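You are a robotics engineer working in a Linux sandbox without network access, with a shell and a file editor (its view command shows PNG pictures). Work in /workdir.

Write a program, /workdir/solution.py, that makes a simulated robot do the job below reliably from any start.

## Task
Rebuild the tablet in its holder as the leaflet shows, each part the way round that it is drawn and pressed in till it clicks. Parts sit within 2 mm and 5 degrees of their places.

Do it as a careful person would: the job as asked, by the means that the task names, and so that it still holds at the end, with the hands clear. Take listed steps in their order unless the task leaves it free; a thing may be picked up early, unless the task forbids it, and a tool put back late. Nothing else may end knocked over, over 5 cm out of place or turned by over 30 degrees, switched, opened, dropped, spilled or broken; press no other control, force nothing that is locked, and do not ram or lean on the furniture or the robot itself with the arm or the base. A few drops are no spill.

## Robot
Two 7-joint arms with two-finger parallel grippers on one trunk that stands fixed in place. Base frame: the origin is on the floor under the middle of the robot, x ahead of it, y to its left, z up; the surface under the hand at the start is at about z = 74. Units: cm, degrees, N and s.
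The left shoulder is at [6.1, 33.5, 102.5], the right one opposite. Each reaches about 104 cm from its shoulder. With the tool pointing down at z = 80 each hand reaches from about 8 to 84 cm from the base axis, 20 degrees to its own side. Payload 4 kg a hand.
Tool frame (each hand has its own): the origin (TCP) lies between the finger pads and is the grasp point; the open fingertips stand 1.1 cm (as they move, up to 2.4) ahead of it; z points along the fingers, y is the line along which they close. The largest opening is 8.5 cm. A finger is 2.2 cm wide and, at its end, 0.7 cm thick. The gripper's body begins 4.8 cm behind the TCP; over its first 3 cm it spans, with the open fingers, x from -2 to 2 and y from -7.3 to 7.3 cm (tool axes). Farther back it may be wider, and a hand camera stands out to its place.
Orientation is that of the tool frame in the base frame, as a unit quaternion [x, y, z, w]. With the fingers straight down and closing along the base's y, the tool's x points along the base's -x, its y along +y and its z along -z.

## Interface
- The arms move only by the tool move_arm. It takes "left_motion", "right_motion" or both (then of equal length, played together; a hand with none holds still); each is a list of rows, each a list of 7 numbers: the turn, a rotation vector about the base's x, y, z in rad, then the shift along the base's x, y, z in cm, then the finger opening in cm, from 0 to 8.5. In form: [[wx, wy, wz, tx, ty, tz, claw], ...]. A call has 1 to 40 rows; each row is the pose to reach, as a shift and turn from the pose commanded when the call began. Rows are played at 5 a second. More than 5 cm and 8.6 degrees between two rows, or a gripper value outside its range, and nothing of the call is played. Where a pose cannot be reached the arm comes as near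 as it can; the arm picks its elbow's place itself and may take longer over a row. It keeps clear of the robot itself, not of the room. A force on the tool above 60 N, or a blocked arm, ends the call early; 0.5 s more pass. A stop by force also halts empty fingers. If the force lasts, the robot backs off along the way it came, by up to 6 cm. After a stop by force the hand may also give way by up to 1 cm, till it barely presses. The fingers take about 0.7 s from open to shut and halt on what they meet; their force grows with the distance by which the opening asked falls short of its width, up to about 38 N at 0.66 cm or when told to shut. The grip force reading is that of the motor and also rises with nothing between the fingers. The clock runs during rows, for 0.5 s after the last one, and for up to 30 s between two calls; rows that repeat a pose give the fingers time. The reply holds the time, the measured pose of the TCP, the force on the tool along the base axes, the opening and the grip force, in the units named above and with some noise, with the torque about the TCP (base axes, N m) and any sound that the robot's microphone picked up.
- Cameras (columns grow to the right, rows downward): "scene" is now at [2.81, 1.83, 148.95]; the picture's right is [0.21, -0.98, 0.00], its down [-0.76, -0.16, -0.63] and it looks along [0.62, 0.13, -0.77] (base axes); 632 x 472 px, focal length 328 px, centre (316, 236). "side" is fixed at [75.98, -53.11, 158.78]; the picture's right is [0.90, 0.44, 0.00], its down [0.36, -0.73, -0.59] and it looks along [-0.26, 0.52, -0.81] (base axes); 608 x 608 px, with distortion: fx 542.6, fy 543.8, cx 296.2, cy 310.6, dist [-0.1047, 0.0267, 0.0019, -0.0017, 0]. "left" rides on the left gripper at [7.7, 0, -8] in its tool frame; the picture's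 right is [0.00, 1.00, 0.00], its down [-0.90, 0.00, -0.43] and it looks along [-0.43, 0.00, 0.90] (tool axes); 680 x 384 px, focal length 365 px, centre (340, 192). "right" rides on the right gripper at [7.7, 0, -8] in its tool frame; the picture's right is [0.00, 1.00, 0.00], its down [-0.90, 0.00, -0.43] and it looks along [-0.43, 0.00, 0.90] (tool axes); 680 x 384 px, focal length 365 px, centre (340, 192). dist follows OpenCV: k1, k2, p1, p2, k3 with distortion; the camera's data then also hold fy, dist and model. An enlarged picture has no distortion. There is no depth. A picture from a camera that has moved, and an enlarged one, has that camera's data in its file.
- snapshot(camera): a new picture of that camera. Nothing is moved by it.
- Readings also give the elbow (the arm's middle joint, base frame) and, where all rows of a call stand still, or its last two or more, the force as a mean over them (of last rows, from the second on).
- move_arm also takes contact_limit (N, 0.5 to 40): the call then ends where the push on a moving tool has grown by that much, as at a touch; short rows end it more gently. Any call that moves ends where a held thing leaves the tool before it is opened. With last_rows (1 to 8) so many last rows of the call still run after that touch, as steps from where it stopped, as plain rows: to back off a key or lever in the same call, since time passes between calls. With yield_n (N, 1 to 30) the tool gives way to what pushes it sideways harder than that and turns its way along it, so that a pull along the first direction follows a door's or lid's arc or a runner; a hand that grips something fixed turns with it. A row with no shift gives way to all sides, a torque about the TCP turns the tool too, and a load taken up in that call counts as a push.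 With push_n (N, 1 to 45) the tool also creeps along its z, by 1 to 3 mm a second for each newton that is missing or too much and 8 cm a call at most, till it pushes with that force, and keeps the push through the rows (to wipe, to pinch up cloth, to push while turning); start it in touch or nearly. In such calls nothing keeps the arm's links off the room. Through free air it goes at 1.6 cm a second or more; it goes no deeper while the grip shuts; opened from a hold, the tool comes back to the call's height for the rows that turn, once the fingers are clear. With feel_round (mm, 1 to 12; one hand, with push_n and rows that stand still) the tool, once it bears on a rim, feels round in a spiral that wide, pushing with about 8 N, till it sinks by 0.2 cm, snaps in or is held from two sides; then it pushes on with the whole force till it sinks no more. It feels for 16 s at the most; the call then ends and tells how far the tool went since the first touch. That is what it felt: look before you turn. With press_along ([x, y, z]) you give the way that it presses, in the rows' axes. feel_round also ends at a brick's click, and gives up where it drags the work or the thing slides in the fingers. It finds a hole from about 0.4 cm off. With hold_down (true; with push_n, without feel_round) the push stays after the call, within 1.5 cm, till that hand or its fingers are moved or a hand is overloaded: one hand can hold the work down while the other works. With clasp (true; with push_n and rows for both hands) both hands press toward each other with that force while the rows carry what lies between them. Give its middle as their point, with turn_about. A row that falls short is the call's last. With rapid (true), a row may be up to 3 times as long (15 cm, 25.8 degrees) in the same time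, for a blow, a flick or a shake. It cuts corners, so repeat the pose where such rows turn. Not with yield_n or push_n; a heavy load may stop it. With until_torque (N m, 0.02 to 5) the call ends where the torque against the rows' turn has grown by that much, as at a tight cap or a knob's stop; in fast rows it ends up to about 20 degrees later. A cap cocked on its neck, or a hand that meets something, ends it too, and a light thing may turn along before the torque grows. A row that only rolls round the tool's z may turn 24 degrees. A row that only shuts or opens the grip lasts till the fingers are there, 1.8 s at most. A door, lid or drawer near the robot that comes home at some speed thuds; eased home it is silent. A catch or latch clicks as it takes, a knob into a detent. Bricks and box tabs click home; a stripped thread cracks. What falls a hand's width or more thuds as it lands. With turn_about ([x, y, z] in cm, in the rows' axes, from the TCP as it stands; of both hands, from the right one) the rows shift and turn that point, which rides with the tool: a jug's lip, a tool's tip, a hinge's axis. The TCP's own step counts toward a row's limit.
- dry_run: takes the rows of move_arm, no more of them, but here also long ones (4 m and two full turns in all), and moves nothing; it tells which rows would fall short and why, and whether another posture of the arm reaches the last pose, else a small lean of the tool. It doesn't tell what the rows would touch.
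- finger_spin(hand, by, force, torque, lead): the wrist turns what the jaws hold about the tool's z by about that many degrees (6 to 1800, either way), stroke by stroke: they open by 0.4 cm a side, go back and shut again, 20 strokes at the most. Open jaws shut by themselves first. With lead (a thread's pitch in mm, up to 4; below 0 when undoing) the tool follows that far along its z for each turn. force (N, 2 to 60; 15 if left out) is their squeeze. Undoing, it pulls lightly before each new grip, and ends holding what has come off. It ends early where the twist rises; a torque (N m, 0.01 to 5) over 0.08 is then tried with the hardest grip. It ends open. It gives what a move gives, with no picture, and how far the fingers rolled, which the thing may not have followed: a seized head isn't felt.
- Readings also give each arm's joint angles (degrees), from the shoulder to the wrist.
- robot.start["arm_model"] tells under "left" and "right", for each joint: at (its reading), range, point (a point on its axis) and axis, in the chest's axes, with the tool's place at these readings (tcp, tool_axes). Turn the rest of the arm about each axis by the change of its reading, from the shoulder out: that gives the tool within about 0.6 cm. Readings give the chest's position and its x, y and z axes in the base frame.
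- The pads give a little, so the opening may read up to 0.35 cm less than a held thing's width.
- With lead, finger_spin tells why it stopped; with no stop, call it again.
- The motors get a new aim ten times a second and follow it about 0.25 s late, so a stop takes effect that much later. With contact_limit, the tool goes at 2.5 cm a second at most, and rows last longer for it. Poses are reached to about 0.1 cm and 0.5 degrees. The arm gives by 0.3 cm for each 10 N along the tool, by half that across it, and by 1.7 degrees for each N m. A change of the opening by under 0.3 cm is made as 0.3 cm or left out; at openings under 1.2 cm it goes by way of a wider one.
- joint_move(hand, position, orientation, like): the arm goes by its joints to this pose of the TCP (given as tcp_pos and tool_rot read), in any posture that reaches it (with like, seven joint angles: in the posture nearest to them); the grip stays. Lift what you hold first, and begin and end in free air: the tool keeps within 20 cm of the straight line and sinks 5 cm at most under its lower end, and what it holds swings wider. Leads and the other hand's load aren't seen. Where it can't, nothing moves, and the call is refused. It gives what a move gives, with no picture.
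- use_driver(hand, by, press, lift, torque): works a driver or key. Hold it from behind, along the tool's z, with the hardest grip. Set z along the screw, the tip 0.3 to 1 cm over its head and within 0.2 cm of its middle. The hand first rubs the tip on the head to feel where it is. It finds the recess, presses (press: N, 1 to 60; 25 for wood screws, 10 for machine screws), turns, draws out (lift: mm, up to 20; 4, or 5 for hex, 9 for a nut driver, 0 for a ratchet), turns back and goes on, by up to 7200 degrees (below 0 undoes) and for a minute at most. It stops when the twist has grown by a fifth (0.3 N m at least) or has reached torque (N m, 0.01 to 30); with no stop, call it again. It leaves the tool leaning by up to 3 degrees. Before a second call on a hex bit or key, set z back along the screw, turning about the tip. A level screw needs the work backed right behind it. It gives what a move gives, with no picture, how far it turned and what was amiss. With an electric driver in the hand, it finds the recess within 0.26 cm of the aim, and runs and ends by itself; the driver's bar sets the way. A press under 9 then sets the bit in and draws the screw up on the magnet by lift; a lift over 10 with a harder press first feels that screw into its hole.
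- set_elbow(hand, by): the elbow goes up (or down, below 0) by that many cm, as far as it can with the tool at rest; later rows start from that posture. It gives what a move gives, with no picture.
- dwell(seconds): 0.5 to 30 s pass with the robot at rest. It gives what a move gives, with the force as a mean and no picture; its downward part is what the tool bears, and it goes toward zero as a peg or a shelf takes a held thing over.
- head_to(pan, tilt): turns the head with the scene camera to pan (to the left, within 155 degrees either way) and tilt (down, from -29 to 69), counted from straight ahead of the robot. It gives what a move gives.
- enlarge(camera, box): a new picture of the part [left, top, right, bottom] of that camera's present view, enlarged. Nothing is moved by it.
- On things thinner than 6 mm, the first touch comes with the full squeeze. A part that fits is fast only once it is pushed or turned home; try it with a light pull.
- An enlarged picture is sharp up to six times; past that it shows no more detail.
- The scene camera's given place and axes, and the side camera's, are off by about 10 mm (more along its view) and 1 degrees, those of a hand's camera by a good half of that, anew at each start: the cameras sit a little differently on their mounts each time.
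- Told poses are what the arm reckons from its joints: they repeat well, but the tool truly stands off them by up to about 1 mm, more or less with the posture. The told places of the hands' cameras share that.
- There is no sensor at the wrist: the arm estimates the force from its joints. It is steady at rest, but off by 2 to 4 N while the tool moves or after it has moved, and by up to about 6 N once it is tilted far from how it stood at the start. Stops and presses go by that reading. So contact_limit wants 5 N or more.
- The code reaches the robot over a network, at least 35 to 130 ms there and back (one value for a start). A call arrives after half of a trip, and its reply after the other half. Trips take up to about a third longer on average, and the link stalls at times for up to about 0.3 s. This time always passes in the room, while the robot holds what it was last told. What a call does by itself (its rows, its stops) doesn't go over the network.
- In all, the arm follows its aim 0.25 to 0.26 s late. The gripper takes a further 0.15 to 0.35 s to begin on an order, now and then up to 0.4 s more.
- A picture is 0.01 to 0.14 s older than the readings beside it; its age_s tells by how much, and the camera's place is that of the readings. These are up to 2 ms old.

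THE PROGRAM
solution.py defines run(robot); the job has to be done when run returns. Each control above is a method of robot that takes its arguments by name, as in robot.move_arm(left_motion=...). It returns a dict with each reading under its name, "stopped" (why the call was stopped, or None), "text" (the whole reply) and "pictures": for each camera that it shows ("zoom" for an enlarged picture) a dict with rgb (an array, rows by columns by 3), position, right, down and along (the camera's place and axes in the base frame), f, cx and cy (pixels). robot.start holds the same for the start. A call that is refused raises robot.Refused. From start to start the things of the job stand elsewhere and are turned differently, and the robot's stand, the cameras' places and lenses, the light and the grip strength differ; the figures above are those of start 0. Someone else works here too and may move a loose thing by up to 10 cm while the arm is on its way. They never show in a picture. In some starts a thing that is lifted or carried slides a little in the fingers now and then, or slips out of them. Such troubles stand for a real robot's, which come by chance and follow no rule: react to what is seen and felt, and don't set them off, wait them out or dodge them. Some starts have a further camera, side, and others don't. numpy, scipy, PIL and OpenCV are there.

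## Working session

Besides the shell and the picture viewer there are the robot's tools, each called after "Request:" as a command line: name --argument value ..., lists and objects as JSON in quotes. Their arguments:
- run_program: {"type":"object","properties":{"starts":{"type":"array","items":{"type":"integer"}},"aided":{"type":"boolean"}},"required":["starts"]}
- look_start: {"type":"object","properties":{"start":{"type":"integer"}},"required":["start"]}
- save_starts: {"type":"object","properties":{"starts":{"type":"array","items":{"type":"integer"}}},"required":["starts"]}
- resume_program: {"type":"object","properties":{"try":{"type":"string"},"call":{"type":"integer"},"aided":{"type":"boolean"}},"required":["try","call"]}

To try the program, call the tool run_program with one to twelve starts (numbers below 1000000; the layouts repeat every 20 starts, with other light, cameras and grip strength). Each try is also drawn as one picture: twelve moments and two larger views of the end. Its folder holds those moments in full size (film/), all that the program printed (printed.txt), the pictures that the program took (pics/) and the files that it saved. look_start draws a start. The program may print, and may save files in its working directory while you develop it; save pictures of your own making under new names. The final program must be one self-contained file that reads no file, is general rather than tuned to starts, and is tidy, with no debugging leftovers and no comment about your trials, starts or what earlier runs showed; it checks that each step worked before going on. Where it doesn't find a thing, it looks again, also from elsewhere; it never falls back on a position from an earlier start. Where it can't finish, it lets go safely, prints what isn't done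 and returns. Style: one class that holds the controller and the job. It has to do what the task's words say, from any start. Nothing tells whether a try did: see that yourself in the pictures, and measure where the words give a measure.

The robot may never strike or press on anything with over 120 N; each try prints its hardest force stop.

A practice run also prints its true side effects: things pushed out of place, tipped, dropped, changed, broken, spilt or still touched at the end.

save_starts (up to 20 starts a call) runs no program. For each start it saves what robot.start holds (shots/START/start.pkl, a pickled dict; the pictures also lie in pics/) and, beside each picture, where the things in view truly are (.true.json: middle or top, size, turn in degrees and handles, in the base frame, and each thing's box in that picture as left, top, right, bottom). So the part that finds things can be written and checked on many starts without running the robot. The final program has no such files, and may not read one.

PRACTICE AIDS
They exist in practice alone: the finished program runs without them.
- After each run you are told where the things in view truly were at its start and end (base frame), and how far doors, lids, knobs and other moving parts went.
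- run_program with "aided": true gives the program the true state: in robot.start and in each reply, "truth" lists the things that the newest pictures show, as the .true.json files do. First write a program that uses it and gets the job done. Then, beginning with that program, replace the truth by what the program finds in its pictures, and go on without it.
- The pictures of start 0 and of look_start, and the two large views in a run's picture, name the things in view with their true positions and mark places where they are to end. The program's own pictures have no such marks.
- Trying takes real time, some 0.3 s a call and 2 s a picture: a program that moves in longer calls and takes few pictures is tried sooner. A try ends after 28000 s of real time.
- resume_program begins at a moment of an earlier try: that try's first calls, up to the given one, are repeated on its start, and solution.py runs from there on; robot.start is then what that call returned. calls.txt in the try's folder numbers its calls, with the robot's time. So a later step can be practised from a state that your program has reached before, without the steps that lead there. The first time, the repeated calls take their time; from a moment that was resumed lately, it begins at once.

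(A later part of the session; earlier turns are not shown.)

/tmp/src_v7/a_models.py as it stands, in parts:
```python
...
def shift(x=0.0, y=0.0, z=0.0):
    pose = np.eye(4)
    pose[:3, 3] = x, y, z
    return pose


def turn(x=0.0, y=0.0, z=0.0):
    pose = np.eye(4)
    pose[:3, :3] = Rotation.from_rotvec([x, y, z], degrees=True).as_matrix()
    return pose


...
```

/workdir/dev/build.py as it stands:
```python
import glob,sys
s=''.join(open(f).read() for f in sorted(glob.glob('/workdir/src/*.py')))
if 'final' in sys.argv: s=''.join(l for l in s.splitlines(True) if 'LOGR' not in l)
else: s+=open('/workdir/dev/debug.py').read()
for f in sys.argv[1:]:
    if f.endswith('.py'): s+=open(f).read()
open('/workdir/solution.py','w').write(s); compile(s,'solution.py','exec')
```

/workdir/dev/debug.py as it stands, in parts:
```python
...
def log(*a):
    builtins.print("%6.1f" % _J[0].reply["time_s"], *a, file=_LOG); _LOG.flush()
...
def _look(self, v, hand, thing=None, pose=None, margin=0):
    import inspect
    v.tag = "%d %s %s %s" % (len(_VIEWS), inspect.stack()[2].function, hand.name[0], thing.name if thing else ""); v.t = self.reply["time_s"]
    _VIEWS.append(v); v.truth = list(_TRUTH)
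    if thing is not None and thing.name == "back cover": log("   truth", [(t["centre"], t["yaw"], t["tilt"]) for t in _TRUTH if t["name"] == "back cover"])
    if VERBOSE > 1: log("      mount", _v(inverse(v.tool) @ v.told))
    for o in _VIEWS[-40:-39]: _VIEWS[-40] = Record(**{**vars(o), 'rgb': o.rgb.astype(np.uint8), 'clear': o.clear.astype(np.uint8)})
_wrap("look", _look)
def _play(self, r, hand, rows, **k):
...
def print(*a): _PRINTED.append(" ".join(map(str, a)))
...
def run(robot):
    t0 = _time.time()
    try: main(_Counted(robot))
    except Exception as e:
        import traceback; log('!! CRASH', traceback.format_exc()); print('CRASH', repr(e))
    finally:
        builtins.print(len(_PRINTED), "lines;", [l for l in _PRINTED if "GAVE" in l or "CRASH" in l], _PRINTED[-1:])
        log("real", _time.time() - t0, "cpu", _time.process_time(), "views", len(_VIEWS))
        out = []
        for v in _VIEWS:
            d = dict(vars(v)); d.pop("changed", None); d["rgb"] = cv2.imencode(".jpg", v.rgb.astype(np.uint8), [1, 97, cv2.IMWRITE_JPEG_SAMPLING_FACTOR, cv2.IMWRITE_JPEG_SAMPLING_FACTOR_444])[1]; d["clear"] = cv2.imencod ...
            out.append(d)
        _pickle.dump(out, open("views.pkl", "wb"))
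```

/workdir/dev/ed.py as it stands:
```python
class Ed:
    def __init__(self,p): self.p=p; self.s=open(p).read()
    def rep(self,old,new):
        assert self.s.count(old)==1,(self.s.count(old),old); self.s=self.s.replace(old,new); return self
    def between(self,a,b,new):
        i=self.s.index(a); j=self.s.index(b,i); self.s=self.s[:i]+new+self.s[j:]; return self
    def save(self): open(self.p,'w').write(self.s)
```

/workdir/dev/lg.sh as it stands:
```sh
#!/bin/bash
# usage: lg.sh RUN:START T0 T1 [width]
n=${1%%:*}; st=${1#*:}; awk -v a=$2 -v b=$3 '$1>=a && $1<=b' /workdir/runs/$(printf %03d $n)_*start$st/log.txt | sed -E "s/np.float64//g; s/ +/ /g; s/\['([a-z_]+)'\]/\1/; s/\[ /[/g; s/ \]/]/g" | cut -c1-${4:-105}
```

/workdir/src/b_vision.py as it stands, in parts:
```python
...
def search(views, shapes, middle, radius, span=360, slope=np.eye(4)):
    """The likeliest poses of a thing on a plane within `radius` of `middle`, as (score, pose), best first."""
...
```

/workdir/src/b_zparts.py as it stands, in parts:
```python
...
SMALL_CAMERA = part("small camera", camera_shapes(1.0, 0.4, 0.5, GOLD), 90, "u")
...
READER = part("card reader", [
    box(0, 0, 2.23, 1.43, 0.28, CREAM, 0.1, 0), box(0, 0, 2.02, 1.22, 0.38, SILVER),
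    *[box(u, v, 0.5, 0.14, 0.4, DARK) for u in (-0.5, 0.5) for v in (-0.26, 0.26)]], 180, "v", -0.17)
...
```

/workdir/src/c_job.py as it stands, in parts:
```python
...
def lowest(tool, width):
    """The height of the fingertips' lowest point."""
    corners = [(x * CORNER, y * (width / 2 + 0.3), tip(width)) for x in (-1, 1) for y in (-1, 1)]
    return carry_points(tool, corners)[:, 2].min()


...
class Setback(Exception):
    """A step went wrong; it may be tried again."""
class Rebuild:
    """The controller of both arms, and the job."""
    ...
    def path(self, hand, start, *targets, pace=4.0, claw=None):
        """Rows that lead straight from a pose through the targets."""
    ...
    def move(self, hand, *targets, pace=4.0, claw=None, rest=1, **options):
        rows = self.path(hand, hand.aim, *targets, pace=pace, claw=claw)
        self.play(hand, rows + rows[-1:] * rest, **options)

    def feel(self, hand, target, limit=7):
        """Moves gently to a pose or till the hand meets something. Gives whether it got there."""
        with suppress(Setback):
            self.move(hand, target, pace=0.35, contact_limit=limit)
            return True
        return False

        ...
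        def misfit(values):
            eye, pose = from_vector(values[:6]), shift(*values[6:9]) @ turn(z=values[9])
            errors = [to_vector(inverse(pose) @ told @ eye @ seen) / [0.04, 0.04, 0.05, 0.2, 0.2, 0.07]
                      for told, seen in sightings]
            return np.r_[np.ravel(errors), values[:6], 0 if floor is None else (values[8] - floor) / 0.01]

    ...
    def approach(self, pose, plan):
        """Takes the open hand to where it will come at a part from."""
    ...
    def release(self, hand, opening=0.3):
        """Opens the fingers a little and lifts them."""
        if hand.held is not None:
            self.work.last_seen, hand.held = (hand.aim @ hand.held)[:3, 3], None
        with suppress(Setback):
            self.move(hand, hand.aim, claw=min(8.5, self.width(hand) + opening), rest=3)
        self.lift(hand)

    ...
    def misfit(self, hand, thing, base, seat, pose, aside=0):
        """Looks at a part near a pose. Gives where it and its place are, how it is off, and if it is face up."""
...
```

View /workdir/dev/a.png

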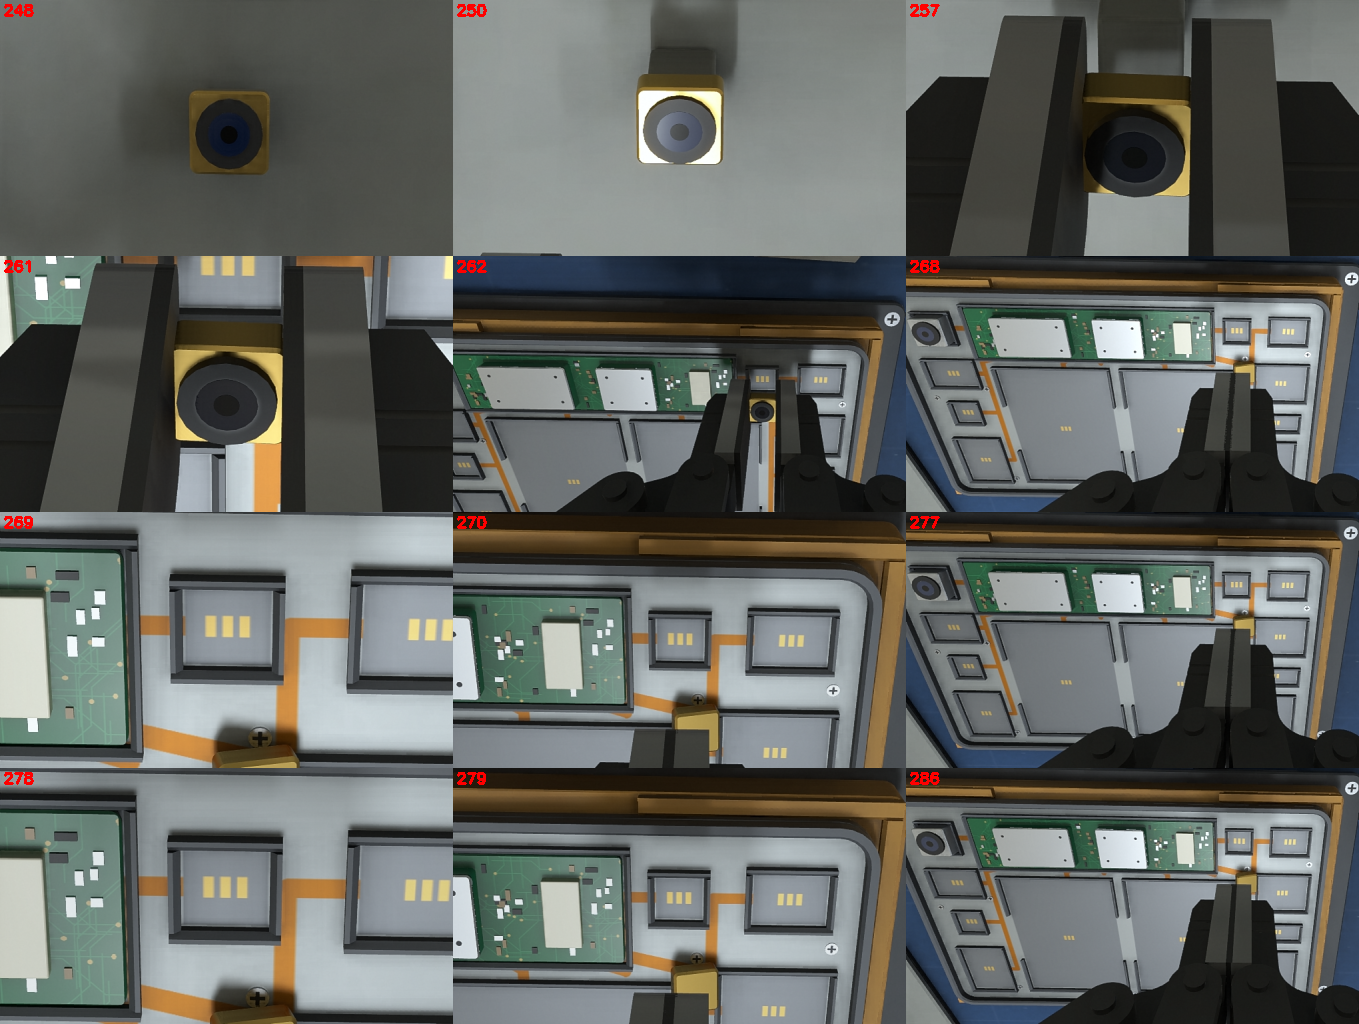

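```bash
cd /workdir && cat > dev/firsts.py <<'E'
import glob,re,collections,sys
import numpy as np
S=collections.defaultdict(list)
for f in sorted(sum([glob.glob('runs/%s*/log.txt'%r) for r in sys.argv[1:]],[])):
    step=None; armed=False
    for l in open(f):
        m=re.search(r'STEP (\d+) (.*) call',l)
        if m: step=m.group(2); armed=True
        elif '!!' in l: armed=False
        elif 'CHECK' in l and armed:
            v=[float(x) for x in re.findall(r'-?\d+\.\d*',l.split('CHECK')[1])]
            S[step].append((f[5:-8].replace('_start',':'),v)); armed=False
for k,L in S.items():
    a=np.array([v for _,v in L]); bad=(np.hypot(a[:,0],a[:,1])>0.14)|(abs(a[:,3])>2.5)|(a[:,4]<0.75)
    print('%-16s n %d mean %s sd %s minmatch %.2f'%(k,len(a),a[~bad][:,[0,1]].mean(0).round(2),a[~bad][:,[0,1,3]].std(0).round(2),a[~bad,4].min()), ' '.join('%s(%.2f %.2f %.0f° %.2f)'%(n,v[0],v[1],v[3],v[4]) for (n,v),b in zip(L,bad) if b and k!='back cover'))
E
python3 dev/firsts.py 029 031 036 039
```

```text
main board       n 33 mean [-0.01  0.01] sd [0.03 0.03 0.25] minmatch 0.97 
wide shield      n 32 mean [-0.   -0.02] sd [0.03 0.04 0.43] minmatch 0.83 039:55(-0.18 -0.07 -2° 1.00)
small shield     n 34 mean [ 0.02 -0.  ] sd [0.03 0.02 0.52] minmatch 0.81 029:1(-0.03 0.19 3° 0.73) 029:7(0.17 0.02 0° 0.97) 039:55(0.17 0.02 -0° 1.00)
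large camera     n 34 mean [ 0.01 -0.03] sd [0.03 0.04 0.52] minmatch 0.89 
small camera     n 34 mean [-0.   -0.01] sd [0.03 0.03 0.56] minmatch 0.79 029:10(-0.01 -0.14 1° 0.78) 031:39(0.08 0.05 -44° 0.55) 036:43(-0.03 0.01 4° 0.82) 039:60(0.19 0.22 -0° 0.58)
vibration motor  n 33 mean [ 0.   -0.03] sd [0.02 0.03 0.07] minmatch 0.98 
card reader      n 27 mean [-0.01  0.01] sd [0.03 0.02 0.5 ] minmatch 0.96 029:1(-0.03 0.02 4° 0.99) 036:41(0.03 -0.00 -4° 0.97) 036:45(0.01 -0.01 -4° 0.97) 036:48(0.00 0.05 3° 1.00)
antenna          n 32 mean [-0.02  0.  ] sd [0.03 0.03 0.46] minmatch 0.84 
charging board   n 32 mean [-0.01  0.01] sd [0.02 0.02 1.02] minmatch 0.81 029:6(0.04 0.03 4° 0.83) 031:36(0.01 0.01 -3° 0.92) 039:63(-0.03 0.05 -3° 0.91)
headphone socket n 32 mean [-0.01  0.  ] sd [0.03 0.03 0.65] minmatch 0.95 029:2(0.01 -0.06 16° 0.97) 031:20(-0.01 -0.00 -3° 0.97) 036:46(-0.01 -0.06 3° 0.97) 039:49(-0.26 0.19 0° 0.96) 039:59(-0.18 0.30 2° 1.00) 039:65(0.04 -0.00 4° 1.00)
loudspeaker      n 63 mean [-0.   -0.02] sd [0.02 0.03 0.56] minmatch 0.82 031:39(0.14 -0.01 0° 0.84) 036:46(-0.05 -0.26 0° 0.85) 036:47(-0.19 0.01 -0° 0.87)
battery          n 61 mean [ 0.01 -0.01] sd [0.02 0.02 0.6 ] minmatch 0.80 
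back cover       n 32 mean [0.01 0.06] sd [0.05 0.04 0.45] minmatch 0.97 
white plate      n 31 mean [-0.02 -0.  ] sd [0.04 0.02 0.5 ] minmatch 0.91 
camera window    n 30 mean [ 0.02 -0.02] sd [0.03 0.05 0.66] minmatch 0.86 029:8(0.00 -0.69 3° 0.77) 036:41(0.04 0.04 -3° 1.00) 036:48(0.03 0.16 -3° 0.82) 039:59(-0.01 -0.01 -3° 0.92)
```

```bash
cd /workdir && dev/lg.sh 39:59 385 480 135 | grep -v "lie \|travel\|recognise\|park\|view_from\|text\|approach" | sed 's/ q \[.*//' | head -48; echo; dev/lg.sh 39:59 862 895 150 | sed 's/ q \[.*//' 
```

```text
 400.4 measure l err [0. -0.03 -0.03] F [-0.1 0.5 -1.8] w 2.03 0.0
 401.7 measure l err [0. 0.02 -0.] F [0. -2.8 -3.1] w 2.03 0.0
 401.7 measured [55.38 -1.29 76. 0. -0. -90.] z-floor 0.00 match 0.99
 402.6 pick l err [0.04 -0.07 0.12] F [-0.3 -1.3 0.1] w 2.03 0.0
 404.4 feel l err [0.06 0.05 0.22] F [-0.3 -0.1 3.1] w 2.0 0.0
 406.2 grasp l err [0.07 0. 0.2] F [-1.1 1.7 3.8] w 1.19 19.9
 407.6 grasp l err [-0.01 -0.04 0.04] F [-0.5 -0.5 -2.7] w 1.16 18.7
 407.6 rise: err stayed 47 rose 205 
 407.6 slid [0.06 0. -0. 0. 0. 0.] match 0.93 w 1.16
 408.6 pick l err [-0.04 0. -0.04] F [0. -1.5 -1.4] w 1.16 20.4
 408.6 held [0.06 -0.09 -0.27 -0.3 0.14 0.] match 0.93 w 1.16
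 409.2 !! play the left arm stopped: stopped in row 1 (left hand): the held thing left the tool; the commanded pose is now the measured
 409.2 set_down l err [0. 0. 0.] F [-0.7 -0.9 -1.] w 0.81 0.0
 409.2 !! fit_part the left arm stopped: stopped in row 1 (left hand): the held thing left the tool; the commanded pose is now the meas
 410.6 release l err [0. 0. 0.] F [-0.5 -1.1 -0.9] w 1.13 0.1
 411.9 lift l err [0.02 -0.05 0.04] F [-0.6 -0.9 -0.6] w 1.13 0.0
 420.2 changes [(1.8, [56.0, -0.8]), (1.5, [42.4, -39.1]), (0.4, [35.4, -40.2]), (0.3, [49.5, -19.9]), (0.3, [62.5, 3.8])]
 423.7 RECOGNISE [56.07 -0.81 76.16] ('UP', array([55.84, -0.53, 76.08, -0. , -0. , -90.])) truth [([55.9, -0.6, 76.2], -21.0, 0)]
 423.7 GRIPS 1 ['v+0.0', 'v-0.8', 'v+0.8', 'u-0.8', 'u+0.0', 'u+0.8'] half
 432.8 RELAY [-4. -12. -1.95 -0. 0. 0.]
 432.8 PLAN vibration motor ('right', 'cost 0.8', 'w', (1.200000000000402), 'post', array([0. , -0. , 0. , -89.98]))
 432.8 PLAN vibration motor ('right', 'cost 1.7', 'w', (1.200000000000402), 'post', array([0. , -0. , 0. , -19.98]))
 432.8 PLAN vibration motor ('right', 'cost 2.2', 'w', (1.200000000000402), 'post', array([0. , -0. , 0. , -159.98]))
 440.0 feel r err [0.02 -0.01 0.44] F [-3. -2.1 6.7] w 2.0 0.6
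 442.3 !! play the right arm stopped: stopped in row 4 (right hand): the held thing left the tool; the commanded pose is now the measur
 442.3 grasp r err [0. 0. 0.] F [-1. -0.3 0.9] w 0.67 0.0
 442.3 !! fit_part the right arm stopped: stopped in row 4 (right hand): the held thing left the tool; the commanded pose is now the me
 443.6 release r err [0. -0.01 0.] F [-1. -0.5 0.5] w 0.96 0.0
 445.2 lift r err [0.01 0.01 0.02] F [-0.6 -0.6 0.9] w 0.96 0.1
 453.9 changes [(1.0, [56.7, -0.4]), (0.6, [62.8, 6.1]), (0.4, [49.5, -20.0]), (0.4, [42.4, -39.5]), (0.2, [19.2, 6.6])]
 457.3 RECOGNISE [56.79 -0.45 76.16] ('UP', array([56.72, -0.49, 75.93, 0. , 0. , -90.])) truth [([56.8, -0.6, 76.2], -19.0, 0)]
 457.3 GRIPS 0 ['v+0.8', 'v+0.0', 'v-0.8', 'u-0.8', 'u+0.0', 'u+0.8'] half
 467.4 RELAY [-4. -12. -1.95 -0. 0. 0.]
 467.4 PLAN vibration motor ('right', 'cost 0.9', 'w', (1.200000000008192), 'post', array([0. , -0. , 0. , -89.98]))
 467.4 PLAN vibration motor ('right', 'cost 1.7', 'w', (1.200000000008192), 'post', array([0. , -0. , 0. , -19.98]))
 467.4 PLAN vibration motor ('right', 'cost 2.3', 'w', (1.200000000008192), 'post', array([0. , -0. , 0. , -159.98]))
 474.6 feel r err [0.02 0.03 0.55] F [-2.3 -2.6 8.2] w 2.0 2.2
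 476.5 !! play the right arm stopped: stopped in row 4 (right hand): the held thing left the tool; the commanded pose is now the measur
 476.5 grasp r err [0. 0. 0.] F [-0.3 -0.3 0.5] w 0.49 0.1
 476.5 !! fit_part the right arm stopped: stopped in row 4 (right hand): the held thing left the tool; the commanded pose is now the me

 862.1 grasp r err [-0.02 0.03 -0.] F [0. -0.2 0.4] w 1.59 17.2
 863.8 grasp r err [-0.02 0.03 0.] F [-0.2 -0.3 -0.4] w 1.59 17.1
 863.8 rise: err stayed 22 rose 153 
 863.8 slid [-0.02 -0.11 0. 0. 0. -0.] match 0.99 w 1.59
 865.7 pick r err [-0.02 0. 0.] F [0.1 0.4 0.4] w 1.59 17.3
 865.7 held [0.02 -0.09 0. 0.05 -0.02 -0.] match 0.99 w 1.59
 868.3 set_down r err [0.03 0.01 0.01] F [-0.5 -1. 0.6] w 1.59 17.4
 868.3 slid [0. 0. 0. 0. 0. -0.] match 0.92 w 1.59
 868.3 refresh r tablet [-0.07 -0.01 0.01 -0.02] holder [-0.07 0.08 0.17] match 1.00
 870.4 set_down r err [-0.05 0.04 0.01] F [0.8 -0.3 0.6] w 1.59 17.8
 872.1 set_down r err [0. 0.04 -0.03] F [-0.1 -0.6 0.4] w 1.59 17.4
 873.7 release r err [0.01 0.04 -0.01] F [0.1 -0.6 0.5] w 1.91 0.0
 875.2 lift r err [0.04 0.01 0.04] F [-1.1 0.2 -0.1] w 1.91 0.1
 876.9 hover r err [0.04 -0. -0.01] F [-0.8 -1.1 -0.3] w 0.0 34.7
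 876.9 refresh r tablet [0.02 -0.03 -0.02 0.] holder [-0.05 0.04 0.17] match 0.98
 876.9 CHECK [-0.18 0.3 0. 2.17] match 1.00 
 878.8 draw r err [-0.02 -0.04 -0.03] F [-1. -0.7 -0.2] w 0.0 34.5
 882.4 !! play the right arm stopped: stopped in row 15 (right hand): the force on the tool passed its limit at 60 N (the readings are from after the 
 882.4 feel r err [0. 0. 0.] F [-0.7 0.1 0.4] w 0.0 35.4
 883.5 draw r err [0.03 0.04 0.24] F [-0.3 0.4 2.6] w 0.0 36.8
 885.3 draw r err [-0.02 0.01 0.17] F [-0.3 0.1 3.2] w 0.0 37.0
 887.0 lift r err [0.04 0.02 0.15] F [-1.4 -0.2 -0.8] w 0.0 35.1
 887.0 DRAW [-0.3 -0.18] 0.35
 888.1 hover r err [-0.03 -0. 0.11] F [-1.7 -0.4 -0.9] w 0.0 34.9
 888.1 refresh r tablet [0.05 -0.04 -0. -0.21] holder [0. 0.01 -0.04] match 0.98
 888.1 CHECK [0.02 -0.05 -0. 2.01] match 1.00 
 890.1 press r err [-0.01 -0.07 0.01] F [-1.2 0.1 0.4] w 0.0 34.8
 891.8 press r err [0.02 -0.02 0.06] F [-0.6 0.1 -0.4] w 0.0 34.8
 893.4 press r err [0.11 0.01 0.41] F [-1.7 -1.3 4.9] w 0.0 37.4
 894.7 press r err [0.18 0.05 0.79] F [-1.7 -1. 8.7] w 0.0 36.6
```

```bash
cd /workdir && grep -h -A1 "!! play.*passed its limit" runs/0[23]*/log.txt | grep -v "^--" | sed -E 's/.*stopped in row ([0-9]+).*limit at ([0-9]+) N.*/row \1 \2N/; s/ +/ /g; s/ err.*//' | paste - - | awk '{print $3, $5}' | sort | uniq -c; grep -c "passed its limit" runs/0[23]*/log.txt | grep -v ":0" | tr '\n' ' '; grep -h "passed its limit" runs/039_start59/log.txt | cut -c1-600 | head -3
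```

```text
      1 60N 1
      1 60N 2
      1 60N 4
      1 60N ['feel']
      1 60N ['grasp']
      1 60N ['pinch_cover']
      6 60N ['press']
      1 68N 3
runs/024_start0/log.txt:6 runs/024_start9/log.txt:6 runs/030_start12/log.txt:1 runs/030_start14/log.txt:3 runs/033_start113/log.txt:2 runs/033_start117/log.txt:1 runs/035_start121/log.txt:4 runs/039_start59/log.txt:1  882.4   !! play the right arm stopped: stopped in row 15 (right hand): the force on the tool passed its limit at 60 N (the readings are from after the stop); the commanded pose is now the measured one
```

```bash
cd /workdir && python3 - <<'E'
import sys; sys.path.insert(0,'/workdir/dev')
from ed import Ed
e=Ed('/workdir/dev/debug.py')
e.rep("""    for o in _VIEWS[-40:-39]: _VIEWS[-40] = Record(**{**vars(o), 'rgb': o.rgb.astype(np.uint8), 'clear': o.clear.astype(np.uint8)})
""","""    for o in _VIEWS[-8:-7]: _VIEWS[-8] = Record(**_packed(o))
def _packed(v):
    d = dict(vars(v)); d.pop("changed", None)
    if v.rgb.ndim == 3: d["rgb"] = cv2.imencode(".jpg", v.rgb.astype(np.uint8), [1, 97, cv2.IMWRITE_JPEG_SAMPLING_FACTOR, cv2.IMWRITE_JPEG_SAMPLING_FACTOR_444])[1]; d["clear"] = cv2.imencode(".png", v.clear.astype(np.uint8))[1]
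    return d
""")
e.between("        out = []\n","        _pickle.dump(out","        import resource; log('rss MB', resource.getrusage(0).ru_maxrss // 1024); out = [_packed(v) for v in _VIEWS]\n")
e.save()
E
cat > dev/p_doubt.py <<'E'

_cf = Rebuild.confirm
def _cf2(self, hand, thing, base, seat):
    if not getattr(self.work, "probed", False):
        self.work.probed = True
        if thing in (SMALL_CAMERA, READER):
            place = self.poses[base.name] @ seat
            self.misfit(hand, thing, base, seat, place)
            place = self.poses[base.name] @ seat
            plan = self.plan(thing, place, place, 16, thing.across); h = plan.hand
            self.approach(place, plan); target = place @ plan.grip
            target = shift(z=self.poses[base.name][2, 3] + 0.26 - lowest(target, plan.width)) @ target
            self.feel(h, target, 9); self.move(h, h.aim, claw=plan.width - 0.4, rest=3)
            log("TWIST"); self.move(h, shift(*place[:3, 3]) @ turn(z=3) @ shift(*-place[:3, 3]) @ h.aim, rest=3)
            log("torque", self.reply[h.name + "_torque"]); self.release(h)
        for aside in (0, 3, -3):
            with suppress(Setback): self.misfit(hand, thing, base, seat, self.poses[base.name] @ seat, aside)
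        self.work.doubted = self.clicks > len(self.done); self.clicks -= self.work.doubted
        raise Setback("probe: doubted")
    return _cf(self, hand, thing, base, seat)
Rebuild.confirm = _cf2
ATTEMPTS = 6
E
python3 dev/build.py dev/p_doubt.py && timeout 550 python3 dev/mock.py 13 last=5 | tail -3; grep -n "CRASH\|hook\|GAVE\|rss" /tmp/mock13/log.txt | head
```

```text
large camera: probe: doubted
CRASH KeyError('left_torque')
seated 5 of 17 t 631.4000000000045
601: 631.4 !! CRASH Traceback (most recent call last):
614: 631.4 rss MB 318
```

```bash
cd /workdir && ls && wc -l src/*.py dev/*.py && cat dev/p_doubt.py
```

```text
dev
pics
runs
shots
solution.py
src
start0
    81 src/a_models.py
   319 src/b_vision.py
   122 src/b_zparts.py
   990 src/c_job.py
    39 dev/ba.py
    55 dev/base.py
     7 dev/build.py
   142 dev/debug.py
    19 dev/drops.py
     7 dev/ed.py
    15 dev/firsts.py
    21 dev/lib.py
    15 dev/m.py
    14 dev/meas.py
    20 dev/mkpairs.py
    92 dev/mock.py
    14 dev/off.py
    20 dev/p1.py
    30 dev/p_boss.py
    10 dev/p_cover.py
    22 dev/p_doubt.py
    24 dev/p_drop.py
    15 dev/p_flip.py
    20 dev/p_lean.py
    15 dev/pops.py
    27 dev/recs.py
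    10 dev/rv.py
    13 dev/sheet.py
    10 dev/show.py
    16 dev/slips.py
    16 dev/sum.py
    31 dev/t1.py
    10 dev/t10.py
    18 dev/t14.py
    35 dev/t14e.py
     5 dev/t14s.py
    31 dev/t15.py
     9 dev/t2.py
    15 dev/t3.py
    11 dev/t4.py
     4 dev/t5.py
    16 dev/t6.py
     8 dev/t7.py
    32 dev/t8.py
    16 dev/t8n.py
    23 dev/t8r.py
    12 dev/t9.py
    16 dev/top.py
    15 dev/top2.py
     4 dev/tr.py
    42 dev/v.py
    26 dev/views.py
    19 dev/why.py
    28 dev/yaws.py
  2646 total

_cf = Rebuild.confirm
def _cf2(self, hand, thing, base, seat):
    if not getattr(self.work, "probed", False):
        self.work.probed = True
        if thing in (SMALL_CAMERA, READER):
            place = self.poses[base.name] @ seat
            self.misfit(hand, thing, base, seat, place)
            place = self.poses[base.name] @ seat
            plan = self.plan(thing, place, place, 16, thing.across); h = plan.hand
            self.approach(place, plan); target = place @ plan.grip
            target = shift(z=self.poses[base.name][2, 3] + 0.26 - lowest(target, plan.width)) @ target
            self.feel(h, target, 9); self.move(h, h.aim, claw=plan.width - 0.4, rest=3)
            log("TWIST"); self.move(h, shift(*place[:3, 3]) @ turn(z=3) @ shift(*-place[:3, 3]) @ h.aim, rest=3)
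            log("torque", self.reply[h.name + "_torque"]); self.release(h)
        for aside in (0, 3, -3):
            with suppress(Setback): self.misfit(hand, thing, base, seat, self.poses[base.name] @ seat, aside)
        self.work.doubted = self.clicks > len(self.done); self.clicks -= self.work.doubted
        raise Setback("probe: doubted")
    return _cf(self, hand, thing, base, seat)
Rebuild.confirm = _cf2
ATTEMPTS = 6
```

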